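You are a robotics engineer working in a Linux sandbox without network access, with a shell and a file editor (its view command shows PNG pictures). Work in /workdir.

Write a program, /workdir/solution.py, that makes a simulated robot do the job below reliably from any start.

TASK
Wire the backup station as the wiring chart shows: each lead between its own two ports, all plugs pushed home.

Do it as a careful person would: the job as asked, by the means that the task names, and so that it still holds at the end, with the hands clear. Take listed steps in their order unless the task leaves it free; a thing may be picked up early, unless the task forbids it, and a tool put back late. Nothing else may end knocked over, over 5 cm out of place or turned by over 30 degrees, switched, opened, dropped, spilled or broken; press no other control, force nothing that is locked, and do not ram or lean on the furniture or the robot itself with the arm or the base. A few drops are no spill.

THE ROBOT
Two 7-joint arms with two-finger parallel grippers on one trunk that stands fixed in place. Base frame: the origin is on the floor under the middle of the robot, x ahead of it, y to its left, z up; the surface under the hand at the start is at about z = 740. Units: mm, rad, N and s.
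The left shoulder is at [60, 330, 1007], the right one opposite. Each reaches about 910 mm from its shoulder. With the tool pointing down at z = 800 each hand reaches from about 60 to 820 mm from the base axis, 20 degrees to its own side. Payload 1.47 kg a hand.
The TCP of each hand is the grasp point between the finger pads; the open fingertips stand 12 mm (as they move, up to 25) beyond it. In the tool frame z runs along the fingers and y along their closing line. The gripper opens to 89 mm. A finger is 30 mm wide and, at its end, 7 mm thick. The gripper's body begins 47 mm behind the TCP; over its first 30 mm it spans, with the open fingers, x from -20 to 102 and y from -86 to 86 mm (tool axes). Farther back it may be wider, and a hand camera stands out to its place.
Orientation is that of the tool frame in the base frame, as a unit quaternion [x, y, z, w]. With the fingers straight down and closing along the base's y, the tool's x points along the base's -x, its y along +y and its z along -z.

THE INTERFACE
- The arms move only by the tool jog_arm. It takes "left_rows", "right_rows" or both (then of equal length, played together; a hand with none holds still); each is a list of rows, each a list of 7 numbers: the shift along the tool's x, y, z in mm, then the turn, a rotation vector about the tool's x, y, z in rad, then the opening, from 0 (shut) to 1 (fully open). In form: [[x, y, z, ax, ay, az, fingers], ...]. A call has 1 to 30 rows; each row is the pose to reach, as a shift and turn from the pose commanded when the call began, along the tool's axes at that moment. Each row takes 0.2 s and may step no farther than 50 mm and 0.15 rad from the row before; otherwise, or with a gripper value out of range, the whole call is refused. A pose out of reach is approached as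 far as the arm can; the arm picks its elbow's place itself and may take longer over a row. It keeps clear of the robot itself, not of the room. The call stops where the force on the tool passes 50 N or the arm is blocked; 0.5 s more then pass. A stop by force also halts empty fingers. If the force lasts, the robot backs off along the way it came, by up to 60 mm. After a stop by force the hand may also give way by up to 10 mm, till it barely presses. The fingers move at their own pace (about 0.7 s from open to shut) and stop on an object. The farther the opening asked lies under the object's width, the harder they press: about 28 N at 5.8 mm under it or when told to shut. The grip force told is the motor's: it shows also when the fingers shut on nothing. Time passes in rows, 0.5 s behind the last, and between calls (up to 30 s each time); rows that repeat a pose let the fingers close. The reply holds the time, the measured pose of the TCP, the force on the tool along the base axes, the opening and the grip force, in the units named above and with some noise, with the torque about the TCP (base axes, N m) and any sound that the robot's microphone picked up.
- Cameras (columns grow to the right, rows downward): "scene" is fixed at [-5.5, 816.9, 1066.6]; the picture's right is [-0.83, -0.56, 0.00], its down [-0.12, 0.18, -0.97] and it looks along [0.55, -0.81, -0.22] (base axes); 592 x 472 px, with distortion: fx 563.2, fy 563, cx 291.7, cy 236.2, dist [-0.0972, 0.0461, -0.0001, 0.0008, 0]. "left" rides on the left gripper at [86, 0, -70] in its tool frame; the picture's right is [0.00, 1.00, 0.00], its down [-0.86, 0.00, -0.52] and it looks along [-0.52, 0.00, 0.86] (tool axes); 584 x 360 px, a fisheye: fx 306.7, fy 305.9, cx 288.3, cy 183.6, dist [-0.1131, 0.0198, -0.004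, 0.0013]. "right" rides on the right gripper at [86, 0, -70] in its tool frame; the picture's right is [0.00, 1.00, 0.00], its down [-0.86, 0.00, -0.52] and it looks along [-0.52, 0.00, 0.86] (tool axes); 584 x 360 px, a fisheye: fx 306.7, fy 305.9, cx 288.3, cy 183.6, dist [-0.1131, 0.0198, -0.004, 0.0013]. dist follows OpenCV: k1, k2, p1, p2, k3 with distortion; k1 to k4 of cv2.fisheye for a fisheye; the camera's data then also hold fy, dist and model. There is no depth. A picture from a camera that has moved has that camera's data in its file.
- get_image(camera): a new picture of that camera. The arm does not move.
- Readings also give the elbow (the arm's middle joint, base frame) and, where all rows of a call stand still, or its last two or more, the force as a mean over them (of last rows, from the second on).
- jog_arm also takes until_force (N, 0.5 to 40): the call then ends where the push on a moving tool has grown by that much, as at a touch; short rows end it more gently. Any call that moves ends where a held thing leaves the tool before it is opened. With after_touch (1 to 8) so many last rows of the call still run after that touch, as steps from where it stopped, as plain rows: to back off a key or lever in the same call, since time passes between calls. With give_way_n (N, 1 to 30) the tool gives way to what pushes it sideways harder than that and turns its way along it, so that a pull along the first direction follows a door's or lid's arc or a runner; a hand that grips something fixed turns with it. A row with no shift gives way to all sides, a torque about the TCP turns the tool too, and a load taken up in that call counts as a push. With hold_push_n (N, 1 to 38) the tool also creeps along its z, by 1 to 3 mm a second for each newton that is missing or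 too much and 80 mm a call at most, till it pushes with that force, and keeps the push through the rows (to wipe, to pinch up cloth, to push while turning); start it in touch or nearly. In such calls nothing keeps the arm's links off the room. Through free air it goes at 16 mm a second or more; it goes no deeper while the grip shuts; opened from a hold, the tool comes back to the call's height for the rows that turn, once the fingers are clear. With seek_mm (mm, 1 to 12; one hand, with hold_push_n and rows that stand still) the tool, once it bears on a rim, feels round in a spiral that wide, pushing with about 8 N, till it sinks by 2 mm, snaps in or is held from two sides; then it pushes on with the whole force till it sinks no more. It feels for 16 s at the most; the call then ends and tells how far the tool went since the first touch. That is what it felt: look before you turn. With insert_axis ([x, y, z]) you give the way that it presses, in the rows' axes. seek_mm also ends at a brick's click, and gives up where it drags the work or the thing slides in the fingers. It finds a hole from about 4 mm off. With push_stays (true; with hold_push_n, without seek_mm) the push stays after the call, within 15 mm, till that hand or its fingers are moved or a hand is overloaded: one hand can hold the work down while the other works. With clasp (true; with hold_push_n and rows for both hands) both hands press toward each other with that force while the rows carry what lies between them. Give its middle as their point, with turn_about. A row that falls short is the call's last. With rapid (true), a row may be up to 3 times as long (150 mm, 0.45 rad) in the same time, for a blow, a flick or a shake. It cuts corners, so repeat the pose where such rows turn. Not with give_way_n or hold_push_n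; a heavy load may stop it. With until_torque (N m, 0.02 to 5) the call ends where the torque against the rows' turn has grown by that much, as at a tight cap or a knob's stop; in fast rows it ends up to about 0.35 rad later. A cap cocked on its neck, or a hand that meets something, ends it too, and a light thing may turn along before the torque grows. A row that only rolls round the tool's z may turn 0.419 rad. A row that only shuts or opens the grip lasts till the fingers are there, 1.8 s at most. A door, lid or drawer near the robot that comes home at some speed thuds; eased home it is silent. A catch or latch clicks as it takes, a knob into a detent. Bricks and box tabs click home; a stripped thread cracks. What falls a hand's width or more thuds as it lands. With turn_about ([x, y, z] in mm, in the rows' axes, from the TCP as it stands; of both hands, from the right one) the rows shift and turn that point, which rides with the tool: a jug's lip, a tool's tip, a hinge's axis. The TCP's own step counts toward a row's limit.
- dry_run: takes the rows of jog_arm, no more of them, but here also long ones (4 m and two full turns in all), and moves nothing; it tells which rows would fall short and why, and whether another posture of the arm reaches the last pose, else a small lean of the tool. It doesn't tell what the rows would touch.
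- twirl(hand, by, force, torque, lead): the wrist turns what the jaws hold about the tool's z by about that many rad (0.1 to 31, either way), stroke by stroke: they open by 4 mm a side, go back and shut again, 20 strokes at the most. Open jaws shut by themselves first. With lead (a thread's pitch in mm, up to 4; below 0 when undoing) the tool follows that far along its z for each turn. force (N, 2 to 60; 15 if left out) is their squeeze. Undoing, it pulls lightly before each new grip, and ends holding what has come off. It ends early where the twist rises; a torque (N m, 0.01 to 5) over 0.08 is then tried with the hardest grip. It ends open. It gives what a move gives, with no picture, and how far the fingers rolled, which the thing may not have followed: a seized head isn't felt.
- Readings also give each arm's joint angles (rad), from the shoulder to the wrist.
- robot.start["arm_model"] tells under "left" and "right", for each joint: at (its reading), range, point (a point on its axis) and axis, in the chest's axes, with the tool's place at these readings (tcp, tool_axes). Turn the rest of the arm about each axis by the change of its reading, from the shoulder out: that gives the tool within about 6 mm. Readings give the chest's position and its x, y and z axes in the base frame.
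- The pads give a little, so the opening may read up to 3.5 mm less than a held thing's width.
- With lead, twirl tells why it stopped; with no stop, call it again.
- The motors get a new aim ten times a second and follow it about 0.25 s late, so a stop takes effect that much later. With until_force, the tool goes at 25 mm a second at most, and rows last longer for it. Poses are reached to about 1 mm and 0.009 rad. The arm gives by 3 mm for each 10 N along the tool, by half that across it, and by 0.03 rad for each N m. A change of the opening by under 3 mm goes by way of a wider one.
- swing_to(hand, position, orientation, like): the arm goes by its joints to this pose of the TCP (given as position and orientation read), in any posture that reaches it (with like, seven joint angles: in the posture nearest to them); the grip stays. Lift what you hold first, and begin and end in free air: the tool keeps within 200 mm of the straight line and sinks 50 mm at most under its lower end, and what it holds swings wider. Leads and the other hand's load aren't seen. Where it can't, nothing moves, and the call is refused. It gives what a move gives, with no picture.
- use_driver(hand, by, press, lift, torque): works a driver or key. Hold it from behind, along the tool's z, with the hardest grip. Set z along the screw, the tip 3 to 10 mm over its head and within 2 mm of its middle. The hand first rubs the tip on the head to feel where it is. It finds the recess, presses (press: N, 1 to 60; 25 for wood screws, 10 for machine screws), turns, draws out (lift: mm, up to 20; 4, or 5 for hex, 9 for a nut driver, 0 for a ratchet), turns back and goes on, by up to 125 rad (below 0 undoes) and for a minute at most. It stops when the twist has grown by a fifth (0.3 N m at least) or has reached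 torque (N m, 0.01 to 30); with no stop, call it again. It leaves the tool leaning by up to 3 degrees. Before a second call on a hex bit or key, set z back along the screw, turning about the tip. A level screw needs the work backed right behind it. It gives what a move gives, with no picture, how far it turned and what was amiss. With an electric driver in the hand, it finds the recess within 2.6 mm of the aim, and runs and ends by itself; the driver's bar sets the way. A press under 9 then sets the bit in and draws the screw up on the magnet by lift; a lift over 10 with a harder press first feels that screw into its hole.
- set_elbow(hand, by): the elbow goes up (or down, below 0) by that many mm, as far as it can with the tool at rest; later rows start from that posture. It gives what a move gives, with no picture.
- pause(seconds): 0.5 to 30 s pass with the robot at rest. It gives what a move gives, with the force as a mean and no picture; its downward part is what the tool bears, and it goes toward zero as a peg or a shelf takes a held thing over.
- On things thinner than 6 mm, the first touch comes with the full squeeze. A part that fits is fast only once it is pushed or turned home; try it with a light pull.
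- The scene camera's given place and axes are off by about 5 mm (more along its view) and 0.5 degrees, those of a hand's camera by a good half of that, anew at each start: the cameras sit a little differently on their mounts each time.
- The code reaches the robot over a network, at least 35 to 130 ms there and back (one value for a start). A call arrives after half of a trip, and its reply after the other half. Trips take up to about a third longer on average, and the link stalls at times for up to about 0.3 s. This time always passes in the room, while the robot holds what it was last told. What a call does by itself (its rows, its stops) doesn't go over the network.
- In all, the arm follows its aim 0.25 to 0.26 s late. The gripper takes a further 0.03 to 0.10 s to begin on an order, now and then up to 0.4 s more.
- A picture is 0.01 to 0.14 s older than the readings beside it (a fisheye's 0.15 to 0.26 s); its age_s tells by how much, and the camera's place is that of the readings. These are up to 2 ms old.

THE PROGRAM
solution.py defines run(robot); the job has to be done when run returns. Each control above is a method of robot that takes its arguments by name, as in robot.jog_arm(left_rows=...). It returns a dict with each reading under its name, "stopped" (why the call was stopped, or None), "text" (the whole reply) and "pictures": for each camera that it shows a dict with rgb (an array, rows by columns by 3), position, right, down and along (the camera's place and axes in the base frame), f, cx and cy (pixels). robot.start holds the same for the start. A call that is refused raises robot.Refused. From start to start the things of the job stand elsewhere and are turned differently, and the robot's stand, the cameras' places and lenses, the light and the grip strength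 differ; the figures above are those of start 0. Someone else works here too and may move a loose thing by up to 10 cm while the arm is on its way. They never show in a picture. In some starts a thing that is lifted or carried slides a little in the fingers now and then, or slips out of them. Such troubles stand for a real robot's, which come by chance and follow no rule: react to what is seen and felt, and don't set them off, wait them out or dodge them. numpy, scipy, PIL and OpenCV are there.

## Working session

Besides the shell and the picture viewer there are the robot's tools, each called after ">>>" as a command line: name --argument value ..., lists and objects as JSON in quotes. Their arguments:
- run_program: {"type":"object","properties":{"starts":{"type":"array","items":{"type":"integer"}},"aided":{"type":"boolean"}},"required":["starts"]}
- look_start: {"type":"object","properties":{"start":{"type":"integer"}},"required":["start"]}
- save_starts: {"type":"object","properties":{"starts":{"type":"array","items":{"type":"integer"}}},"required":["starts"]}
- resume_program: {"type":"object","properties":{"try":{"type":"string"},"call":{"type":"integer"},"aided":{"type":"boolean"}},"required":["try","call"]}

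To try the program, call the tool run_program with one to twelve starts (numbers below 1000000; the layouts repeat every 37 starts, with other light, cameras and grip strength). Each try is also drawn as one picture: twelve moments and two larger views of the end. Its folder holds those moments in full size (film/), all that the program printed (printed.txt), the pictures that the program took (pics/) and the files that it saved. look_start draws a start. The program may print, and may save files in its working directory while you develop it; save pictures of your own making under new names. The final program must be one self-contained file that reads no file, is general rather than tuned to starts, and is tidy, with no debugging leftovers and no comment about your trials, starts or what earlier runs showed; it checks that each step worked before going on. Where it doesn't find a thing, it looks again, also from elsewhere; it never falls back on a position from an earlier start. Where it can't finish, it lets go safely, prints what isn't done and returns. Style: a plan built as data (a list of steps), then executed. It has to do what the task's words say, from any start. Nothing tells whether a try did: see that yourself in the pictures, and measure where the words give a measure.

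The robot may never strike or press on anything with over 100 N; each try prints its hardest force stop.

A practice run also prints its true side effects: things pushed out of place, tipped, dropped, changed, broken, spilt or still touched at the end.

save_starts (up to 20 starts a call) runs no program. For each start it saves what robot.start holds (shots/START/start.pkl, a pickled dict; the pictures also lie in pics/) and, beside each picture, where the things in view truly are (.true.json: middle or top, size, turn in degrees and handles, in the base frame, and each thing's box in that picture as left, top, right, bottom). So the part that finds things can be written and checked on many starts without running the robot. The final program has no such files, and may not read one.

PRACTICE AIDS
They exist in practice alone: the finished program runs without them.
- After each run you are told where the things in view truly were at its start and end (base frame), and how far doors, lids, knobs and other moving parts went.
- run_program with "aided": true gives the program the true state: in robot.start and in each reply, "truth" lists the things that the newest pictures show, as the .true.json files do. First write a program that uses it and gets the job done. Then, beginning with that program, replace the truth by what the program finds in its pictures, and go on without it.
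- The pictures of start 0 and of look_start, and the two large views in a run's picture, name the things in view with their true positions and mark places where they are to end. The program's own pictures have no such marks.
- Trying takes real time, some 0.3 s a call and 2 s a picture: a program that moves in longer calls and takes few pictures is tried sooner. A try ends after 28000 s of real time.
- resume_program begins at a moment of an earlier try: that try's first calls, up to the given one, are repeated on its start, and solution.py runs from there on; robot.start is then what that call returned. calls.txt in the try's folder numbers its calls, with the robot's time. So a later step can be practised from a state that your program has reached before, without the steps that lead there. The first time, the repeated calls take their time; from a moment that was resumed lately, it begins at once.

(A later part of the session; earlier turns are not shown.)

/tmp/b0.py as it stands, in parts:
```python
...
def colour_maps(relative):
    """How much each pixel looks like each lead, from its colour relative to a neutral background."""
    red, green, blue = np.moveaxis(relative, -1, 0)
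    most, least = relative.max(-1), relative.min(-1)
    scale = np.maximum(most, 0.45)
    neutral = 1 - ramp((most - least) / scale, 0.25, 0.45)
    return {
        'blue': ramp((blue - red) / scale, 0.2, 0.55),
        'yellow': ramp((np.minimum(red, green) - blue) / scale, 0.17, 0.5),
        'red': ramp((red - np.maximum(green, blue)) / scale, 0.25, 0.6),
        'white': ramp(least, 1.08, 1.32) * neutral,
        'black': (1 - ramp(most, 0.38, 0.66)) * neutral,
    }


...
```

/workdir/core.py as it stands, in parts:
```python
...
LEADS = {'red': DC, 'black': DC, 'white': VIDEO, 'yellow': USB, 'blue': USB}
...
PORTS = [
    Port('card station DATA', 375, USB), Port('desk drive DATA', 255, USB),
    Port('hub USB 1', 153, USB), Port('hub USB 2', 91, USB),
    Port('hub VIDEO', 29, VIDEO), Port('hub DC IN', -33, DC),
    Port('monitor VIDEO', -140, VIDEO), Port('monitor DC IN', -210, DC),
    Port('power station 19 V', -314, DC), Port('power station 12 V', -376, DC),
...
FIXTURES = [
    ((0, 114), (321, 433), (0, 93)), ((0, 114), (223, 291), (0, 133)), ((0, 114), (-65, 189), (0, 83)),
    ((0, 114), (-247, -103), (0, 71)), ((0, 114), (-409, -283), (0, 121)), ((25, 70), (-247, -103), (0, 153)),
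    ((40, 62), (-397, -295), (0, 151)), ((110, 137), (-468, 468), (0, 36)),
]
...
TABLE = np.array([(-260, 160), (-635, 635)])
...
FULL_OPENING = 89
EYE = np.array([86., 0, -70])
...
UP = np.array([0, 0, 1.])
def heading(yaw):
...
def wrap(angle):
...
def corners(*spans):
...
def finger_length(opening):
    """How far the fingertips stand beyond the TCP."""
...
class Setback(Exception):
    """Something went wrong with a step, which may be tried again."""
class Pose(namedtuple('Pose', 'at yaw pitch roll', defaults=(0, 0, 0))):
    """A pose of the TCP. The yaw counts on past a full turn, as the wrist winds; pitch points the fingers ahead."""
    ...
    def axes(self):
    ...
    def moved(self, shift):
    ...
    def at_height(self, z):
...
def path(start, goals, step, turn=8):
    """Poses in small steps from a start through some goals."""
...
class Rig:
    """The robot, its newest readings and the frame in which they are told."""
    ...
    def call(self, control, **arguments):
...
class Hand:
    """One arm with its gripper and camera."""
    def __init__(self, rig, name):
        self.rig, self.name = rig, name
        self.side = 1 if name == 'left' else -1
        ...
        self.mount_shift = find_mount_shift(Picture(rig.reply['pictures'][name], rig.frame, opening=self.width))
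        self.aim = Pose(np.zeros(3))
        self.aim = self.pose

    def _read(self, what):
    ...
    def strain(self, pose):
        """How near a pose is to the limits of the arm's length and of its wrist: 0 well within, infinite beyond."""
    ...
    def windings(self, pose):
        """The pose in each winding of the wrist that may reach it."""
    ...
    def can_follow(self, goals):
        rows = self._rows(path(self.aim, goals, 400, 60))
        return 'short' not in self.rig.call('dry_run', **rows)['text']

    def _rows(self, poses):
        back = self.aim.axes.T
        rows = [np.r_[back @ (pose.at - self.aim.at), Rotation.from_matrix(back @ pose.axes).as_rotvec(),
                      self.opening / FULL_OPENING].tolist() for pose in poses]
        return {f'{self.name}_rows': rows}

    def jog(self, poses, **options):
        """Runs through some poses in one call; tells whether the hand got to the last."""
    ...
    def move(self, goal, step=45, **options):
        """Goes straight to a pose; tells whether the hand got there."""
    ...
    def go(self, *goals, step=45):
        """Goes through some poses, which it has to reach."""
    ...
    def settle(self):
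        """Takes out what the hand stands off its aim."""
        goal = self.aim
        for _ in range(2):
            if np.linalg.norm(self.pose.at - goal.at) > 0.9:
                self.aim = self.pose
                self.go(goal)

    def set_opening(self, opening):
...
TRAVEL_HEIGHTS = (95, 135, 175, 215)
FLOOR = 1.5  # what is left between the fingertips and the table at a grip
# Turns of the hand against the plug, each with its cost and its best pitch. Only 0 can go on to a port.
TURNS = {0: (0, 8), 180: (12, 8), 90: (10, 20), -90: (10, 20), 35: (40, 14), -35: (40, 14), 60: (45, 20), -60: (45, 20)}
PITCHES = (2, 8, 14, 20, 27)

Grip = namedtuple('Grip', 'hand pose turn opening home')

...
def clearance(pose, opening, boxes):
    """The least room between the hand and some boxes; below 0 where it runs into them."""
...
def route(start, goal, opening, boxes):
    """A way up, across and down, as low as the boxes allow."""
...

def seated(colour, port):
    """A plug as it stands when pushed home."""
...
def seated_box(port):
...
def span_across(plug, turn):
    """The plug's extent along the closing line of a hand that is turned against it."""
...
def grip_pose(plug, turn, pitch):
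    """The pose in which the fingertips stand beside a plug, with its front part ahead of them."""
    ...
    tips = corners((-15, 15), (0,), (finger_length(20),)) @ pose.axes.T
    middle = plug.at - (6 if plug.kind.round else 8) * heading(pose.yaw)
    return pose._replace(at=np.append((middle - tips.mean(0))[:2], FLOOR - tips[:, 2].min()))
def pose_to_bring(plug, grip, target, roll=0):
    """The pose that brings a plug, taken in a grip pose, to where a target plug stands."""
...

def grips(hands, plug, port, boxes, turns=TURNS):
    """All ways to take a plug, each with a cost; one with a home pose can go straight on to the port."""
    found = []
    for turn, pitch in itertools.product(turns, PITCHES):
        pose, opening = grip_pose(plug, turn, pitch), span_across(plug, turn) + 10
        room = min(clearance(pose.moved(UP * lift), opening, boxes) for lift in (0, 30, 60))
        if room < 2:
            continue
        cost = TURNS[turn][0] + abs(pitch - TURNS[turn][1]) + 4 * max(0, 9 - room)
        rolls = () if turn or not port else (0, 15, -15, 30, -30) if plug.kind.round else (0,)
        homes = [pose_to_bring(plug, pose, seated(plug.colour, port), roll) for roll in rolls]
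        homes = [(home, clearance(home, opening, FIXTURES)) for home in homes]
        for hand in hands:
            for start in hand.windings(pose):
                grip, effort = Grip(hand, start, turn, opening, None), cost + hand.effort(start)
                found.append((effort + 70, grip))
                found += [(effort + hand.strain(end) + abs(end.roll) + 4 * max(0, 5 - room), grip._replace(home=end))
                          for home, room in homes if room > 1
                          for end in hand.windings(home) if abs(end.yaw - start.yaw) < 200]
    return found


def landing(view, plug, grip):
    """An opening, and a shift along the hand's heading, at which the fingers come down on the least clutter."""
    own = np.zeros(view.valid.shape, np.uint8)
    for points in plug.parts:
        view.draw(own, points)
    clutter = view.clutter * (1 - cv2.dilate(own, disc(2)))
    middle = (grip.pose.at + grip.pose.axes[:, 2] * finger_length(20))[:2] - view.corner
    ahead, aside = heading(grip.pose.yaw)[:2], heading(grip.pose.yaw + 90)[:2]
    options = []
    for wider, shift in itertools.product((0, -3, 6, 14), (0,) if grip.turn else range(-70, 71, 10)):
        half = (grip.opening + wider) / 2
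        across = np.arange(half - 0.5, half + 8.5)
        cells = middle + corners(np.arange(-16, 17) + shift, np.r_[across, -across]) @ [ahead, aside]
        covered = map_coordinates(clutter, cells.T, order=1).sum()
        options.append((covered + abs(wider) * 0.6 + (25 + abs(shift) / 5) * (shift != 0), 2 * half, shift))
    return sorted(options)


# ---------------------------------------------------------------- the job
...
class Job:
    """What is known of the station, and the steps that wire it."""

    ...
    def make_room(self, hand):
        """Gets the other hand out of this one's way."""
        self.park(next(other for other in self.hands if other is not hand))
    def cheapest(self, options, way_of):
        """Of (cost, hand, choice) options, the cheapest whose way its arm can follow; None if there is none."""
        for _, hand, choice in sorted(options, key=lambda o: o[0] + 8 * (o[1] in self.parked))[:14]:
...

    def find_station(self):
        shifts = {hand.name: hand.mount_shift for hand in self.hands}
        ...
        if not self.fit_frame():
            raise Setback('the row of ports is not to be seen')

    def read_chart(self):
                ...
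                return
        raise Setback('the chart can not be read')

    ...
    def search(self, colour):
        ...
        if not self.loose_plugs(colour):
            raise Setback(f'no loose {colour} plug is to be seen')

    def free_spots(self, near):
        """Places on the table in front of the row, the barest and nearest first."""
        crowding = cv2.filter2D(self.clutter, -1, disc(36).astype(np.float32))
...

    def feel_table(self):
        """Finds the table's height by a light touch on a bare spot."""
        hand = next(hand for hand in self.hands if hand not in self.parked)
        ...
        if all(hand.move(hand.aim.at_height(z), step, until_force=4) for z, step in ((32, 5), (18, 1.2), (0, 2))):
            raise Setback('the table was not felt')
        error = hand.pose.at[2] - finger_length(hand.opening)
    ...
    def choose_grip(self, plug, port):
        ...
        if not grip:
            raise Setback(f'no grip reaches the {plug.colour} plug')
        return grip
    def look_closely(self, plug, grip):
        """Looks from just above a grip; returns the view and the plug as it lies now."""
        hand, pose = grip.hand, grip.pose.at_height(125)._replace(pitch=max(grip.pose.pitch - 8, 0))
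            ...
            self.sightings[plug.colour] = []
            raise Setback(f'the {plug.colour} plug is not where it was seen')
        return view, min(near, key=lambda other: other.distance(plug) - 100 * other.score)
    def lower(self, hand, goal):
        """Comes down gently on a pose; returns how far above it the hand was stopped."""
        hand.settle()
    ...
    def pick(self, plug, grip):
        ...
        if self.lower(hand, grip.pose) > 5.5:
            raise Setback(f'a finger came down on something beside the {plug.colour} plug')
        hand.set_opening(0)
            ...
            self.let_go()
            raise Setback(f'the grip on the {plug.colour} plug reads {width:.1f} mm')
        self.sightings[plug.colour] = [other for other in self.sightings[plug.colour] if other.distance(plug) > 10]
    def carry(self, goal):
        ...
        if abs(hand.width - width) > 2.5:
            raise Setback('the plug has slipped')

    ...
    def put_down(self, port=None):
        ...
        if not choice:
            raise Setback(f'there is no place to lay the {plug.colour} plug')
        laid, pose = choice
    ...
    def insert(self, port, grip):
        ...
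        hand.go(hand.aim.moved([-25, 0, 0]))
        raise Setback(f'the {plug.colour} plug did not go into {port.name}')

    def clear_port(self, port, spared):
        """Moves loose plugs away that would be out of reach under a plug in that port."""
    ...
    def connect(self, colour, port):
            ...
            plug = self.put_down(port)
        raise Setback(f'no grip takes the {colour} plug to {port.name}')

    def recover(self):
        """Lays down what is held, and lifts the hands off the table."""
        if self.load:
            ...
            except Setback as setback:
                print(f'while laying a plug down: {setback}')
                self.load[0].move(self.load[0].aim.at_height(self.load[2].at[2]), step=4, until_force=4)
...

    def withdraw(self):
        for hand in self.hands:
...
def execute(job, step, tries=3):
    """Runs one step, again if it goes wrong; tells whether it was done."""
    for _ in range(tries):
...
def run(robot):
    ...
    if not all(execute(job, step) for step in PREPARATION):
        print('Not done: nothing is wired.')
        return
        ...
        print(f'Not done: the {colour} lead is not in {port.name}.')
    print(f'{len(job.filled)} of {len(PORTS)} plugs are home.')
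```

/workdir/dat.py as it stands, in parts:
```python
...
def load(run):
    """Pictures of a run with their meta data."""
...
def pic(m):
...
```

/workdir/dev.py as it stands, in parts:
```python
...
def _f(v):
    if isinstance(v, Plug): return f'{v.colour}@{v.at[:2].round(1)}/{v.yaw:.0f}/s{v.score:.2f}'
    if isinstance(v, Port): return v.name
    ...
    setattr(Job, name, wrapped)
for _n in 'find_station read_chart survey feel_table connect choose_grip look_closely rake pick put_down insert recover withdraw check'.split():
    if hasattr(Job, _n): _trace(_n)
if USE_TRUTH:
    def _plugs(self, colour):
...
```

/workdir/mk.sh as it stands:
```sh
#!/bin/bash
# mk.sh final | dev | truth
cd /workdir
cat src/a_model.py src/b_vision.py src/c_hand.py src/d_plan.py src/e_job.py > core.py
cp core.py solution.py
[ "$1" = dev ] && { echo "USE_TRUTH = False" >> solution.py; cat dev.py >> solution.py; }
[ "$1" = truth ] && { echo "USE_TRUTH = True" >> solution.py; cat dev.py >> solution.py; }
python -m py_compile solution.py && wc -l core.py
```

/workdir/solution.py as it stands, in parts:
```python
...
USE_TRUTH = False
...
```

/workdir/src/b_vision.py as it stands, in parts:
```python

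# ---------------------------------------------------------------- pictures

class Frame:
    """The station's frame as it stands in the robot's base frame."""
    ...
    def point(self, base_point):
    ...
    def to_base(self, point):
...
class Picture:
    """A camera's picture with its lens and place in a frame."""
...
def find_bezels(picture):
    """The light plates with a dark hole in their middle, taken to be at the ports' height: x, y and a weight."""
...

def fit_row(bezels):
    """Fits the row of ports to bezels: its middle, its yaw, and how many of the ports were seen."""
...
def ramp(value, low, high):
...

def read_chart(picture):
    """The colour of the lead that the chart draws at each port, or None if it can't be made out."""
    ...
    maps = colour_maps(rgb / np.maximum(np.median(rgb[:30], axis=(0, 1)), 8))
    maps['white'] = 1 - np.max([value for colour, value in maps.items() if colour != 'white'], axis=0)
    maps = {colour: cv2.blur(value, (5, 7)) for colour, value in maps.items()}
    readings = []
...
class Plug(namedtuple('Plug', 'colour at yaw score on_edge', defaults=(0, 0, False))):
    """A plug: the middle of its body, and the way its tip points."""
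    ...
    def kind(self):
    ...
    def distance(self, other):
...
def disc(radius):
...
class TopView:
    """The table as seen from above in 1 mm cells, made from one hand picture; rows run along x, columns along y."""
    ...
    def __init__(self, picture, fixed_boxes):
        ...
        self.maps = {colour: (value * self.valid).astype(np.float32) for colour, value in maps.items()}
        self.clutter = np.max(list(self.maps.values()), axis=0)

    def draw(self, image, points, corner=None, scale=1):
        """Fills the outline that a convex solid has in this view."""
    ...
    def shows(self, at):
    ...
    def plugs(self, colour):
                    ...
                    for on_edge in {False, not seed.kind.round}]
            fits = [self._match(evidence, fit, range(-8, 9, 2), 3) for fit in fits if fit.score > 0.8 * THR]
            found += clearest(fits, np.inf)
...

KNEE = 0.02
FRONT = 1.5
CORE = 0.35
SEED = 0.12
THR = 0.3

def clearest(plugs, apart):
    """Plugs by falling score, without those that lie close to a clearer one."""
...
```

```bash
cd /workdir; cp /tmp/b0.py src/b_vision.py; python - <<'EOF'
s=open('src/b_vision.py').read()
s=s.replace("ramp(most, 0.38, 0.66)","ramp(most, 0.45, 0.75)")
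s=s[:s.index("KNEE = 0.02")]+s[s.index("def clearest"):]
s=s.replace("+ KNEE)","+ 0.02)").replace("FRONT *","1.5 *").replace("-CORE *","-0.45 *").replace("> SEED","> 0.14").replace("> 0.8 * THR","> 0.24").replace("> THR","> 0.3")
s=s.replace("self.clutter = np.max(list(self.maps.values()), axis=0)","self.clutter = ramp(np.max(list(self.maps.values()), axis=0), 0.3, 0.9)")
s=s.replace("""    maps['white'] = 1 - np.max([value for colour, value in maps.items() if colour != 'white'], axis=0)
""","""    maps['white'] = 1 - np.max([value for colour, value in maps.items() if colour != 'white'], axis=0)
""")
open('src/b_vision.py','w').write(s)

s=open('src/c_hand.py').read()
s=s.replace('''        self.aim = Pose(np.zeros(3))
        self.aim = self.pose
''','''        self.aim = Pose(np.zeros(3), self.side * (np.degrees(self._read('joint angles')[6]) + 160))
        self.aim = self.pose
''')
s=s.replace('''        rows = self._rows(path(self.aim, goals, 400, 60))
        return 'short' not in self.rig.call('dry_run', **rows)['text']

    def _rows(self, poses):
        back = self.aim.axes.T
        rows = [np.r_[back @ (pose.at - self.aim.at), Rotation.from_matrix(back @ pose.axes).as_rotvec(),
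                      self.opening / FULL_OPENING].tolist() for pose in poses]
        return {f'{self.name}_rows': rows}
''','''        """Whether the arm reaches these poses in turn, as far as rotation vectors can tell the way."""
        poses = itertools.takewhile(lambda pose: abs(pose.yaw - self.aim.yaw) < 300, path(self.aim, goals, 400, 40))
        return 'short' not in self.rig.call('dry_run', **self._rows(poses))['text']

    def _rows(self, poses):
        back, turn, rows = self.aim.axes.T, np.zeros(3), []
        for pose in poses:
            short = Rotation.from_matrix(back @ pose.axes).as_rotvec()
            long = short * (1 - 2 * np.pi / (np.linalg.norm(short) + 1e-9))
            turn = long if np.linalg.norm(long - turn) < np.linalg.norm(short - turn) and short.any() else short
            rows.append(np.r_[back @ (pose.at - self.aim.at), turn, self.opening / FULL_OPENING].tolist())
        return {f'{self.name}_rows': rows}
''')
s=s.replace('''        goal = self.aim
        for _ in range(2):
            if np.linalg.norm(self.pose.at - goal.at) > 0.9:
                self.aim = self.pose
                self.go(goal)
''','''        goal = self.aim
        if np.linalg.norm(self.pose.at - goal.at) > 1.6:
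            self.aim = self.pose
            self.go(goal)
''')
open('src/c_hand.py','w').write(s)

s=open('src/d_plan.py').read()
s=s.replace("FLOOR = 1.5 ","FLOOR = 0.8 ")
s=s.replace("(6 if plug.kind.round else 8) * heading(pose.yaw)","(8 if turn % 180 else 4 if plug.kind.round else 5.5) * heading(pose.yaw)")
s=s.replace('''def seated(colour, port):''','''def viewpoints(x, y):
    """Poses, each with a cost, from which a hand's camera looks over the table round a spot."""
    for yaw, pitch in itertools.product((0, 35, -35), (0, 18)):
        pose = Pose(np.zeros(3), yaw, pitch)
        eye = (x, y, 0) + 295 * (UP - np.tan(np.radians(26 + 0.7 * pitch)) * heading(yaw))
        yield abs(yaw) / 2 + pitch, pose.moved(eye - pose.axes @ EYE)


def seated(colour, port):''')
s=s[:s.index('def grips(')]+'''def grips(hands, plug, port, boxes, turns=TURNS):
    """All ways to take a plug, each with a cost; one with a home pose can go straight on to the port."""
    found = []
    for turn, pitch in itertools.product(turns, PITCHES):
        pose, opening = grip_pose(plug, turn, pitch), span_across(plug, turn) + 10
        room = min(clearance(pose.moved(UP * lift), opening, boxes) for lift in (0, 30, 60))
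        if room < 0.5:
            continue
        cost = TURNS[turn][0] + abs(pitch - TURNS[turn][1]) + 4 * max(0, 9 - room)
        rolls = () if turn or not port else (0, 15, -15, 30, -30) if plug.kind.round else (0,)
        homes = [pose_to_bring(plug, pose, seated(plug.colour, port), roll) for roll in rolls]
        homes = [(home, abs(home.roll) + 2 * max(0, pitch - 14) + 4 * max(0, 5 - room))
                 for home in homes if (room := clearance(home, opening, FIXTURES)) > 0]
        for hand in hands:
            for start in hand.windings(pose):
                grip, effort = Grip(hand, start, turn, opening, None), cost + hand.effort(start)
                found.append((effort, grip))
                found += [(effort + home_cost + hand.strain(end.moved(OVERREACH)), grip._replace(home=end))
                          for home, home_cost in homes for end in hand.windings(home) if abs(end.yaw - start.yaw) < 200]
    return [(cost, grip) for cost, grip in found if cost < np.inf]


def direct_cost(hands, plug, port, boxes):
    """What the best grip costs that takes a plug as it points, and straight on to the port if one is given."""
    return min((cost for cost, grip in grips(hands, plug, port, boxes, [0]) if grip.home or not port), default=np.inf)


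def landings(view, plug, grip, boxes):
    """Ways for the fingers to get beside a plug: a cost, an opening, and how far ahead of the grip they come down.

    From there they slide along the plug, which pushes away a cable that lies across it.
    """
    itself = np.zeros(view.valid.shape, np.uint8)
    for points in plug.parts:
        view.draw(itself, points)
    around = 1 - cv2.dilate(itself, disc(2))
    middle = (grip.pose.at + grip.pose.axes[:, 2] * finger_length(20))[:2] - view.corner
    ahead, aside = heading(grip.pose.yaw), heading(grip.pose.yaw + 90)

    def under_fingers(image, half, first, last):
        across = np.arange(half - 1.5, half + 8)
        cells = middle + corners(np.arange(first, last), np.r_[across, -across]) @ [ahead[:2], aside[:2]]
        return map_coordinates(image * around, cells.T, order=1).sum()

    found = []
    for wider, shift in itertools.product((0, -3, 6, 14), (0,) if grip.turn % 180 else range(-70, 71, 10)):
        opening = grip.opening + wider
        if (wider or shift) and min(clearance(grip.pose.moved(along * ahead + UP * lift), opening, boxes)
                                    for along in (0, shift / 2, shift) for lift in (0, 30, 60)) < 3:
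            continue
        cost = under_fingers(view.clutter, opening / 2, shift - 16, shift + 21) + 0.6 * abs(wider)
        if shift:
            own_cable = ramp(view.maps[plug.colour], 0.3, 0.9)
            cost += 25 + abs(shift) / 5 + under_fingers(own_cable, opening / 2, min(shift, 0) - 16, max(shift, 0) + 16) / 3
        found.append((cost, opening, shift))
    return found


def lead_order(chart, sightings):
    """The leads from right to left, unless another order leaves fewer loose plugs under wired cables."""
    ports = {colour: [port.y for port in PORTS if chart[port] == colour] for colour in LEADS}

    def covered(wired, loose):
        bight = (-230, np.mean(ports[wired]) - 15)
        cable = np.vstack([np.linspace((-30, y), bight, 30) for y in ports[wired]])
        grasps = [(plug.at - 6 * heading(plug.yaw))[:2] for plug in sightings[loose][:2]]
        return sum(1 - ramp(np.linalg.norm(cable - at, axis=1).min(), 20, 55) for at in grasps)

    costs = {(first, later): covered(first, later) + 0.2 * (sum(ports[first]) > sum(ports[later]))
             for first, later in itertools.permutations(LEADS, 2)}
    return min(itertools.permutations(LEADS), key=lambda order: sum(map(costs.get, itertools.combinations(order, 2))))
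'''
s=s.replace('''PITCHES = (2, 8, 14, 20, 27)
''','''PITCHES = (2, 8, 14, 20, 27)
OVERREACH = np.array([12, 0, 0])  # how far beyond its home an arm must reach to push a plug there
''')
open('src/d_plan.py','w').write(s)
EOF
cat > src/e_job.py <<'EOF'


# ---------------------------------------------------------------- the job

SURVEY = [(-125, 330), (-125, -90)]  # spots to look at, which together show the whole table
SEARCH = [(-125, -370), (-125, 120), (-20, 530), (-20, -510)]
CLEAR = 0.5  # the score of a sighting that can be trusted
FRONT_STRIP = -72  # a plug that lies nearer to the devices is hard to take


class Job:
    """What is known of the station, and the steps that wire it."""

    def __init__(self, robot):
        self.rig = Rig(robot)
        self.hands = [Hand(self.rig, name) for name in ('left', 'right')]
        self.parked = set()
        self.bezels = []
        self.chart = None
        self.filled = set()
        self.sightings = {colour: [] for colour in LEADS}
        self.duds = []  # sightings at which the fingers found no plug
        self.clutter = np.ones(np.ptp(TABLE, axis=1), np.float32)
        self.load = None  # the hand that holds a plug, the plug as it lay, and the pose that it was taken in
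        self.setbacks = 0
        self.chance = np.random.default_rng(0)

    def varied(self, cost):
        """A cost, blurred the more the oftener a step went wrong, so that other ways get their turn."""
        return cost + self.chance.uniform(0, 15 * max(0, self.setbacks - 0.5))

    # -------- getting about

    @property
    def boxes(self):
        return FIXTURES + [seated_box(port) for port in self.filled]

    def set_frame(self, frame):
        turn = frame.yaw - self.rig.frame.yaw
        self.rig.frame = frame
        for hand in self.hands:
            hand.aim = hand.aim._replace(yaw=hand.aim.yaw - turn)
            hand.aim = hand.pose

    def travel(self, hand, goal, step=45):
        self.make_room(hand)
        self.parked.discard(hand)
        hand.go(*route(hand.aim, goal, hand.opening, self.boxes), step=step)

    def park(self, hand):
        if hand not in self.parked:
            frame = self.rig.frame
            rest = Pose(frame.point([300, hand.side * 500, frame.origin[2] + 260]),
                        hand.side * np.clip(hand.side * (hand.aim.yaw + frame.yaw), 35, 380) - frame.yaw)
            hand.go(*route(hand.aim, rest, hand.opening, self.boxes))
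            self.parked.add(hand)

    def make_room(self, hand):
        """Gets the other hand out of this one's way."""
        self.park(next(other for other in self.hands if other is not hand))

    def cheapest(self, options, way_of):
        """Of (cost, hand, choice) options, the cheapest whose way its arm can follow; None if there is none."""
        for _, hand, choice in sorted(options, key=lambda o: self.varied(o[0]) + 8 * (o[1] in self.parked))[:24]:
            self.make_room(hand)
            if hand.can_follow(way_of(hand, choice)):
                return hand, choice
        return None, None

    def go_to_look(self, choices):
        """Brings the hand that suits best to one of some (cost, pose) choices; returns it, or None if none can."""
        options = [(cost + hand.effort(goal) + np.linalg.norm(goal.at - hand.aim.at) / 40, hand, goal)
                   for cost, pose in choices for hand in self.hands for goal in hand.windings(pose)]
        hand, goal = self.cheapest(options, lambda h, goal: route(h.aim, goal, h.opening, self.boxes))
        if hand:
            self.travel(hand, goal)
        return hand

    # -------- looking

    def note_bezels(self, picture):
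        self.bezels += [(*self.rig.frame.to_base([x, y, 0])[:2], weight) for x, y, weight in find_bezels(picture)]

    def fit_frame(self):
        middle, yaw, count = fit_row(self.bezels)
        if count >= 6:
            self.set_frame(Frame((*middle, self.rig.frame.origin[2]), yaw))
        return count >= 6

    def find_station(self):
        shifts = {hand.name: hand.mount_shift for hand in self.hands}
        for name, data in self.rig.robot.start['pictures'].items():
            self.note_bezels(Picture(data, self.rig.frame, shifts.get(name, (0, 0, 0))))
        for hand, (aside, turn) in itertools.product(self.hands, ((200, 25), (350, 50))):
            if self.fit_frame():
                return
            for pose in hand.windings(Pose(np.array([330, hand.side * aside, 300]), hand.side * turn, 15))[:1]:
                hand.go(pose)
                self.note_bezels(hand.picture())
        if not self.fit_frame():
            raise Setback('the row of ports is not to be seen')

    def read_chart(self):
        for x, y, pitch in ((-140, 45, 58), (-260, 45, 40), (-160, 110, 55), (-160, -20, 55)):
            hand = self.go_to_look([(0, Pose(np.array([x, y, 290]), 0, pitch))])
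            self.chart = hand and read_chart(hand.picture())
            if self.chart:
                return
        raise Setback('the chart can not be read')

    def loose_count(self, colour):
        return 2 - sum(self.chart[port] == colour for port in self.filled)

    def loose_plugs(self, colour):
        return self.sightings[colour][:self.loose_count(colour)]

    def look(self, hand):
        """Takes a picture of the table, and notes the open ports, the loose plugs and the clutter in it."""
        picture = hand.picture()
        for port in self.filled & open_ports(picture).keys():
            print(f'{port.name} is open again')
            self.filled.remove(port)
        view = TopView(picture, self.boxes)
        rows, columns = np.nonzero(view.valid)
        self.clutter[tuple((np.c_[rows, columns] + view.corner - TABLE[:, 0]).T)] = view.clutter[rows, columns]
        for colour in filter(self.loose_count, LEADS):
            unseen = [plug for plug in self.sightings[colour] if not view.shows(plug.at)]
            seen = [plug._replace(score=plug.score - 0.08 * sum(plug.distance(dud) < 10 for dud in self.duds))
                    for plug in view.plugs(colour)]
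            self.sightings[colour] = clearest(unseen + seen, 18)
        return view

    def look_over(self, spot):
        hand = self.go_to_look(viewpoints(*spot))
        return hand and self.look(hand)

    def survey(self):
        for view in filter(None, map(self.look_over, SURVEY)):
            self.note_bezels(view.picture)
        self.fit_frame()

    def check_ports(self):
        """Looks along the whole row for ports that have come open."""
        for y in (300, 70, -130, -300):
            self.look_over((-90, y))

    def search(self, colour):
        """Looks over the table until a loose plug of that colour shows; of two, returns that nearer to the devices."""
        ports_y = [port.y for port in PORTS if self.chart[port] == colour]
        x, y = next((plug.at[:2] for plug in self.sightings[colour]), (-125, np.mean(ports_y)))
        spots = [(np.clip(x - 40, -125, -20), y)] + sorted(SURVEY + SEARCH, key=lambda spot: abs(spot[1] - y))
        for count, spot in enumerate(spots):
            if any(plug.score > CLEAR - 0.03 * count for plug in self.loose_plugs(colour)):
                break
            self.look_over(spot)
        plugs = self.loose_plugs(colour)
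        if not plugs:
            raise Setback(f'no loose {colour} plug is to be seen')
        return max((plug for plug in plugs if plug.score > 0.55 * plugs[0].score or plug is plugs[0]),
                   key=lambda plug: plug.at[0] + self.varied(0) * 2)

    def free_spots(self, near):
        """Places on the table in front of the row, the barest and nearest first."""
        crowding = cv2.filter2D(self.clutter, -1, disc(36).astype(np.float32))
        spots = corners(range(-205, -93, 16), range(-480, 541, 20), (0,))
        costs = [crowding[tuple((spot[:2] - TABLE[:, 0]).astype(int))] + 1.2 * np.linalg.norm((spot - near)[:2])
                 for spot in spots]
        return spots[np.argsort(costs)]

    def feel_table(self):
        """Finds the table's height by a light touch on a bare spot."""
        near = next(hand.aim.at for hand in self.hands if hand not in self.parked)
        hand = self.go_to_look((rank, Pose(spot + UP * 95)) for rank, spot in enumerate(self.free_spots(near)[:30]))
        if not hand:
            raise Setback('no hand reaches a bare spot')
        hand.opening = 30
        hand.go(hand.aim.at_height(60))
        if all(hand.move(hand.aim.at_height(z), step, until_force=4) for z, step in ((32, 5), (18, 1.2), (0, 2))):
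            raise Setback('the table was not felt')
        error = hand.pose.at[2] - finger_length(hand.opening)
        hand.go(hand.aim.at_height(95))
        self.set_frame(Frame(self.rig.frame.origin + UP * error, self.rig.frame.yaw))

    # -------- taking plugs

    def choose_grip(self, plug, port):
        """The best grip; one that can't go on to the port is charged for the second grip that it makes necessary."""
        def way_of(hand, grip):
            way = route(hand.aim, grip.pose, grip.opening, self.boxes)
            if grip.home:
                way += [grip.pose.at_height(95), grip.home.moved([-45, 0, 35]), grip.home.moved(OVERREACH)]
            return way

        handy = plug._replace(at=np.array([-150, port.y if port else 0, plug.at[2]]), yaw=0)
        detour = 50 + min(direct_cost(self.hands, handy, port, self.boxes), 100)
        _, grip = self.cheapest([(cost + detour * (not grip.home), grip.hand, grip)
                                 for cost, grip in grips(self.hands, plug, port, self.boxes)], way_of)
        if not grip:
            raise Setback(f'no grip reaches the {plug.colour} plug')
        return grip

    def look_closely(self, plug, grip):
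        """Looks from just above a grip; returns the view and the plug as it lies now."""
        hand, pose = grip.hand, grip.pose.at_height(125)._replace(pitch=max(grip.pose.pitch - 8, 0))
        while clearance(pose, grip.opening, self.boxes) < 12:
            pose = pose.moved(UP * 15)
        hand.opening = grip.opening
        self.travel(hand, pose if hand.strain(pose) < 20 else pose._replace(pitch=grip.pose.pitch))
        view = self.look(hand)
        near = [other for other in self.sightings[plug.colour] if view.shows(other.at) and other.distance(plug) < 150]
        if not near:
            self.sightings[plug.colour] = [other for other in self.sightings[plug.colour] if other.distance(plug) > 30]
            raise Setback(f'the {plug.colour} plug is not where it was seen')
        return view, min(near, key=lambda other: other.distance(plug) - 150 * other.score)

    def lower(self, hand, goal):
        """Comes down gently on a pose; returns how far above it the hand was stopped."""
        hand.settle()
        if not hand.move(goal, step=2, until_force=4):
            hand.go(hand.aim.moved(UP * 0.8))
        return hand.pose.at[2] - goal.at[2]

    def grasp(self, plug, grip, shift):
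        """Comes down by a shift off the grip, slides to it, shuts on the plug and draws it back to that place."""
        hand, off = grip.hand, shift * heading(grip.pose.yaw)
        self.travel(hand, grip.pose.moved(off + UP * 17))
        if self.lower(hand, grip.pose.moved(off)) > 6:
            raise Setback(f'a finger came down on something beside the {plug.colour} plug')
        if shift and not hand.move(grip.pose.at_height(hand.aim.at[2]), step=5, until_force=12):
            raise Setback(f'the fingers can not slide along the {plug.colour} plug')
        hand.set_opening(0)
        self.load = hand, plug._replace(yaw=hand.pose.yaw - grip.turn), hand.pose
        self.sightings[plug.colour] = [other._replace(score=0.6 * other.score) for other in self.sightings[plug.colour]
                                       if other.distance(plug) > 10]
        width, excess = hand.width, hand.width - span_across(plug, grip.turn)
        if grip.turn % 180 == 0 and not plug.kind.round and abs(width - plug.kind.height) < 1.5:
            self.tip_over()
            raise Setback(f'the {plug.colour} plug stood on its edge')
        if not (-2.5 < excess < 1 if grip.turn == 0 else -15 < excess < 4):
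            self.duds += [plug] * (excess < 0)
            self.let_go()
            raise Setback(f'the grip on the {plug.colour} plug reads {width:.1f} mm')
        if shift:
            hand.go(hand.aim.moved(off + UP * 3), step=10)

    def take(self, plug, port):
        """Looks at a plug until it lies as expected, and grasps it; returns the grip."""
        for _ in range(3):
            expected = plug
            view, plug = self.look_closely(plug, self.choose_grip(plug, port))
            if plug.distance(expected) < 40 and abs(wrap(plug.yaw - expected.yaw)) < 30:
                break
        grip = self.choose_grip(plug, port)
        _, grip.hand.opening, shift = min(landings(view, plug, grip, self.boxes), key=lambda way: self.varied(way[0]))
        self.grasp(plug, grip, shift)
        return grip

    # -------- moving the held plug

    def carry(self, goal):
        hand = self.load[0]
        width = hand.width
        hand.go(hand.aim.at_height(max(hand.aim.at[2], 80)), step=15)
        if np.linalg.norm(hand.force) > 4.5:
            raise Setback('the plug is caught')
        self.travel(hand, goal, step=25)
        if abs(hand.width - width) > 2.5:
            raise Setback('the plug has slipped')

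    def let_go(self):
        hand, self.load = self.load[0], None
        hand.set_opening(max(hand.width + 11, 22))
        hand.go(hand.aim.moved(-38 * hand.aim.axes[:, 2]))

    def tip_over(self):
        """Leans a plug that is held on its edge over, so that it falls flat."""
        hand, plug, taken = self.load
        leaning = [pose_to_bring(plug, taken, plug._replace(at=plug.at + UP * 12), roll) for roll in (45, -45)]
        options = [(hand.strain(pose), hand, pose) for pose in leaning if clearance(pose, 22, self.boxes) > 5]
        _, pose = self.cheapest(options, lambda _, pose: [pose])
        if pose:
            hand.go(taken.moved(UP * 12), pose, step=10)
        self.let_go()

    def draw_out(self, port):
        """Drags the held plug along the table, away from the devices, which also pushes its neighbours on."""
        hand, plug, _ = self.load
        places = [plug._replace(at=np.array([x, *plug.at[1:]]), yaw=plug.yaw + 12) for x in (-82, -97, -112, -127)]
        laid = min(places, key=lambda laid: min(direct_cost(self.hands, laid, port, self.boxes), 200) - laid.at[0] / 3)
        goal = hand.aim.moved(laid.at - plug.at + UP)
        if hand.move(goal.moved([-16, 0, 0]), step=5, until_force=12):
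            hand.go(goal, step=10)
        self.let_go()
        self.sightings[plug.colour].insert(0, laid._replace(score=0.8))

    def put_down(self, port=None):
        """Lays the held plug on a bare spot from which it can go to a port."""
        hand, plug, taken = self.load
        near = plug.at if port is None else np.array([plug.at[0], (3 * plug.at[1] + port.y) / 4, 0])
        options = []
        for rank, spot in enumerate(self.free_spots(near)[:60]):
            for yaw, strangeness in ((plug.yaw, 0), (wrap(plug.yaw) / 2, 8), (0, 16)):
                laid = plug._replace(at=spot + UP * plug.kind.height / 2, yaw=yaw, score=0.8)
                poses = [pose for pose in hand.windings(pose_to_bring(plug, taken, laid))
                         if abs(pose.yaw - hand.aim.yaw) < 200 and clearance(pose, hand.width + 11, self.boxes) > 5]
                onward = direct_cost(self.hands, laid, port, self.boxes) if poses else np.inf
                options += [(onward + strangeness + hand.effort(pose) + 2 * rank, hand, (laid, pose))
                            for pose in poses if onward < np.inf]
            if sum(cost < 40 for cost, _, _ in options) >= 4:
                break
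        _, choice = self.cheapest(options, lambda h, choice: route(h.aim, choice[1], h.opening, self.boxes))
        if not choice:
            raise Setback(f'there is no place to lay the {plug.colour} plug')
        laid, pose = choice
        self.carry(pose.moved(UP * 12))
        self.lower(hand, pose)
        self.let_go()
        self.sightings[plug.colour].insert(0, laid)

    def insert(self, port, grip):
        hand, plug, taken = self.load
        home = pose_to_bring(plug, taken, seated(plug.colour, port), grip.home.roll)._replace(yaw=grip.home.yaw)
        self.carry(home.moved([-42, 0, 0]))
        nearby = [(abs(other.y - port.y), off) for other, off in open_ports(hand.picture()).items()]
        home = home.moved([0, min(nearby + [(130, 0)])[1], 0])
        for seek in (5, 9):
            hand.go(home.moved([-plug.kind.tip - 7, 0, 0]))
            hand.settle()
            hand.jog([hand.aim] * 5, hold_push_n=20, seek_mm=seek, insert_axis=hand.aim.axes[0].tolist())
            hand.aim = hand.pose
            if 'heard: snap' in self.rig.reply['text']:
                self.filled.add(port)
                self.let_go()
                return
            hand.go(hand.aim.moved([-16, 0, 0]), step=5)
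            if hand.width < plug.kind.width - 3:
                break
        hand.go(hand.aim.moved([-25, 0, 0]))
        raise Setback(f'the {plug.colour} plug did not go into {port.name}')

    # -------- the steps of wiring

    def clear_port(self, port):
        """Draws out the plugs of other leads that would be out of reach under a plug in that port."""
        for colour in LEADS:
            for plug in self.loose_plugs(colour):
                if (colour != self.chart[port] and plug.score > 0.4
                        and plug.at[0] > FRONT_STRIP and abs(plug.at[1] - port.y) < 75):
                    self.take(plug, None)
                    self.draw_out(None)

    def connect(self, port):
        """Brings a loose plug of the chart's colour to a port, by way of a better place if need be."""
        colour = self.chart[port]
        for _ in range(3):
            grip = self.take(self.search(colour), port)
            if grip.home:
                self.insert(port, grip)
                return
            if self.load[1].at[0] > FRONT_STRIP:
                self.draw_out(port)
            else:
                self.put_down(port)
        raise Setback(f'no grip takes the {colour} plug to {port.name}')

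    def recover(self):
        """Lays down what is held, and lifts the hands off the table."""
        if self.load:
            self.load[0].set_opening(0)
        if self.load and self.load[0].width > 6:
            try:
                self.put_down()
            except Setback as setback:
                print(f'while laying a plug down: {setback}')
        if self.load:
            hand, _, taken = self.load
            if hand.width > 6:
                hand.move(hand.aim.at_height(taken.at[2]), step=4, until_force=6)
            self.let_go()
        for hand in self.hands:
            if hand.aim.at[2] < 95:
                hand.move(hand.aim.at_height(95))

    def withdraw(self):
        for hand in self.hands:
            self.park(hand)


# ---------------------------------------------------------------- the plan

PREPARATION = [('find_station',), ('read_chart',), ('survey',), ('feel_table',)]
ROUNDS = 3


def wiring_steps(job):
    """The steps for all open ports, lead by lead and the right-hand port first, and a check of the whole row."""
    ports = [port for colour in lead_order(job.chart, job.sightings) for port in reversed(PORTS)
             if job.chart[port] == colour and port not in job.filled]
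    return [(action, port) for port in ports for action in ('clear_port', 'connect')] + [('check_ports',)]


def execute(job, step, tries=4):
    """Runs one step, again if it goes wrong; tells whether it was done."""
    action, *ports = step
    for job.setbacks in range(tries):
        try:
            getattr(job, action)(*ports)
            return True
        except Setback as setback:
            print(f'{action}: {setback}')
        try:
            job.recover()
        except Setback as setback:
            print(f'recover: {setback}')
        if ports and ports[0] in job.filled:
            return True
    return False


def run(robot):
    job = Job(robot)
    if not all(execute(job, step) for step in PREPARATION):
        print('Not done: nothing is wired.')
        return
    for _ in range(ROUNDS):
        if len(job.filled) < len(PORTS):
            for step in wiring_steps(job):
                execute(job, step)
    execute(job, ('withdraw',))
    for port in PORTS:
        if port not in job.filled:
            print(f'Not done: the {job.chart[port]} lead is not in {port.name}.')
    print(f'{len(job.filled)} of {len(PORTS)} plugs are home.')
EOF
python - <<'EOF'
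s=open('/workdir/src/b_vision.py').read()
s=s.replace('''def fit_row(bezels):''','''def open_ports(picture):
    """The ports whose hole shows in a picture, each with how far to the left of its expected place."""
    return {port: y - port.y for x, y, _ in find_bezels(picture) for port in PORTS if np.hypot(x, y - port.y) < 9}


def fit_row(bezels):''')
open('/workdir/src/b_vision.py','w').write(s)
s=open('/workdir/dev.py').read()
s=s[:s.index('if USE_TRUTH:')]
s=s.replace("'find_station read_chart survey feel_table connect choose_grip look_closely rake pick put_down insert recover withdraw check'","'find_station read_chart survey feel_table connect search choose_grip look_closely grasp tip_over draw_out put_down insert recover withdraw check_ports'")
s=s.replace("return f'{v.colour}@{v.at[:2].round(1)}/{v.yaw:.0f}/s{v.score:.2f}'","return f'{v.colour}@{v.at[:2].round(1)}/{v.yaw:.0f}/s{v.score:.2f}'+'E'*v.on_edge")
open('/workdir/dev.py','w').write(s)
open('/workdir/mk.sh','w').write('''#!/bin/bash
# mk.sh final | dev
cd /workdir
cat src/a_model.py src/b_vision.py src/c_hand.py src/d_plan.py src/e_job.py > core.py
cp core.py solution.py
[ "$1" = dev ] && cat dev.py >> solution.py
python -m py_compile solution.py && wc -l core.py
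''')
EOF
./mk.sh dev; cat > t2.py <<'EOF'
import core as C, numpy as np, pickle, time
from geo import start
class Rb:
    Refused=Exception
    def __init__(s,i): s.start=start(i)
L=pickle.load(open('lay.pkl','rb'))
CH={'red':(8,5),'black':(9,7),'white':(6,4),'yellow':(2,1),'blue':(3,0)}
chart={C.PORTS[k]:c for c,ks in CH.items() for k in ks}
J=C.Job(Rb(0))
for i in range(37):
    J.rig.frame=C.Frame((*L[i]['o'],740),L[i]['yaw']);out=[];t=time.time()
    for h in J.hands: h.aim=C.Pose(np.zeros(3))
    S={col:sorted([C.Plug(c,np.r_[p[:2],5.5]-1.7*C.heading(y),y) for c,p,y in L[i]['plugs'] if c==col],key=lambda p:-p.at[0]) for col in CH}
    for col,ports in CH.items():
        for p,k in zip(S[col],ports):
            port=C.PORTS[k]
            det=50+min(C.direct_cost(J.hands,p._replace(at=np.array([-150,port.y,5.5]),yaw=0),port,C.FIXTURES),100)
            g=sorted([(c+det*(not g.home),g) for c,g in C.grips(J.hands,p,port,C.FIXTURES)],key=lambda o:o[0])
            if not g: out.append('NONE');continue
            c,g=g[0]
            out.append(g.hand.name[0]+(f"{g.pose.pitch}{'w' if abs(g.pose.yaw)>180 else ''}{'r%d'%g.home.roll if g.home.roll else ''}" if g.home else f'[{g.turn}]')+(f'*{c-det*(not g.home):.0f}' if c-det*(not g.home)>30 else ''))
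    print(i,''.join(c[0] if c!='black' else 'k' for c in C.lead_order(chart,S)),' '.join(out))
print(time.time()-t)
EOF
python t2.py; cat > t7.py <<'EOF'
from dat import *
import collections
R=collections.defaultdict(list)
for run in ('008_start0','008_start15','008_start16','008_start19','008_start24'):
    for m in load(run):
        if m['stack'][0]!='look' or m['stack'][1]=='look_closely': continue
        p=pic(m);o=C.open_ports(p)
        for q in C.PORTS:
            if q.name in m['filled']:
                if q in o: print('open though filled',run,m['k'],q.name)
            else: R[min(int(abs(q.y-p.eye[1])/100),5)].append(q in o)
print({k:(len(v),round(np.mean(v),2)) for k,v in sorted(R.items())})
for run in ('008_start0','008_start15','008_start16','008_start19','008_start24','008_start12'):
    m=load(run)[0];print(run,C.read_chart(pic(m)) and [c[:3] for c in C.read_chart(pic(m)).values()])
EOF
python t7.py
```

```text
1167 core.py
0 krwyb r8w l8 r8w l14 l14 l8 l8 l8 l8 l8
1 krwyb r8w l8 r8w r14w l[-90] l8 l8 l8 l[-90] l8
2 krwyb l[-90] l8 r8w l14 l[-90] l8 l8 l8 l8 l8
3 krwyb r8w l8 r8w r14 l14*41 l8 l8 l8 l8 l8
4 krwyb l[-90] l2 r8w r14w l[-90] l8 l8 l8 l8 l8
5 rkwyb r8w l8 r8w l14 l14 l8 l8 l8 l[180] l2
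6 krwyb r[-90] r8w r8w r14w l[-90] l8 l8 l8 l2 l8
7 krwyb r8w r8w r8w r14w l[-90] l8 l8 l8 l[-90] l8
8 krwyb r8w l8 r8w r14w l[-90] l8 l8 l8 l8 l8
9 krwyb l14 l8 r8w l14 l[-90] l2 l8 l8 l2 l8
10 rkwyb l[-90] l8 r8w l14 l[-90] l8 l[-90] l8 l8 l8
11 krwyb r8w l8 r8w l14 l[-90] l8 l8 l8 l[180] l[-90]
12 krwby l14r-15 l8 l20r-30*56 l14 l14 l8 l8 l8 l[-90] l8
13 rkwyb r[-90] r8w r8w r14w l[-90]*41 r8w l8 l8 l8 l8
14 rkwyb r8w r8w r8w r14w r8w*52 l8 l8 l8 l8 l8
15 krwyb l[-90] l8 r8w l14 l[-90] l8 l8 l8 l8 l8
16 krwyb l[-90] l8 l[-90] l14 l14 l8 l8 l8 l8 l8
17 rkwyb l[-90] l8 r8 l14 l14 l8 l8 l8 l8 l8
18 rkwyb r8w l8 r8w l14 l14 l8 l8 l8 l[-90] l8
19 krwyb r8w r8w r8w r14w l[-90] l8 l8 l8 l8 l8
20 rkwyb r8w l8 r8w l14 l[-90] l8 l8 l8 l[-90] l8
21 krwyb r8w r8w l[-90] r14w l[-90] l8 l8 l8 l[-90] l8
22 krwyb r8w r8w r8w r14w r8w*54 l8 l8 l8 l14*39 l8
23 rkwyb l[-90] l2 r8w r14w l14 l8 l8 l8 l[180] l[-90]
24 rkwyb r[-90] r8w r8w r14w l[-90] r8w l8 l8 l[180] l[180]
25 rkwyb r14w r8w r8w r14w l[-90] l8 l8 l8 l[180] l8
26 krwyb l[-90] l2 r8w r14w l[-90]*41 l8 l8 l8 l[-90] l8
27 rkwyb l[-90] l2 r8 l14 l14 l8 l8 l8 l8 l8
28 krwyb r8w l8 r8w l14 l[-90] l8 l8 l8 l8 l8
29 krwyb r[-90] r8w r8w r14w l[-90] l8 l8 l8 l8 l8
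30 krwyb r8w l8 r8w r14w l[-90] l2 l8 l8 l[180] l8
31 rkwyb r8w*33 r8w r8w r14w r14w l8 l8 l8 l[180] l[-90]
32 krwyb r8w l2 r8w r14w r14*39 l8 l8 l8 l2 l8
33 rkwyb r14w*48 l8 r8w l14 l[-90] l8 l8 l8 l14 l8
34 krwyb r8w l2 r8 r14 l[-90] l8 l8 l8 l2 l8
35 rkwyb r8w l8 r8w r14w l[-90] l8 l8 l8 l[180] l8
36 krwyb l[-90] r8w r8w r14w r14w r8 l8 l8 l[-90] l8
6.9260382652282715
open though filled 008_start16 15 hub DC IN
open though filled 008_start16 18 hub DC IN
open though filled 008_start16 25 hub DC IN
open though filled 008_start16 28 hub DC IN
open though filled 008_start16 31 hub DC IN
open though filled 008_start16 34 hub DC IN
{0: (60, np.float64(0.47)), 1: (94, np.float64(0.81)), 2: (72, np.float64(0.85)), 3: (66, np.float64(0.82)), 4: (41, np.float64(0.54)), 5: (82, np.float64(0.06))}
008_start0 ['blu', 'yel', 'yel', 'blu', 'whi', 'red', 'whi', 'bla', 'red', 'bla']
008_start15 ['blu', 'yel', 'yel', 'blu', 'whi', 'red', 'whi', 'bla', 'red', 'bla']
008_start16 ['blu', 'yel', 'yel', 'blu', 'whi', 'red', 'whi', 'bla', 'red', 'bla']
008_start19 ['blu', 'yel', 'yel', 'blu', 'whi', 'red', 'whi', 'bla', 'red', 'bla']
008_start24 ['blu', 'yel', 'yel', 'blu', 'whi', 'red', 'whi', 'bla', 'red', 'bla']
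008_start12 ['blu', 'yel', 'yel', 'blu', 'whi', 'red', 'whi', 'bla', 'red', 'bla']
```

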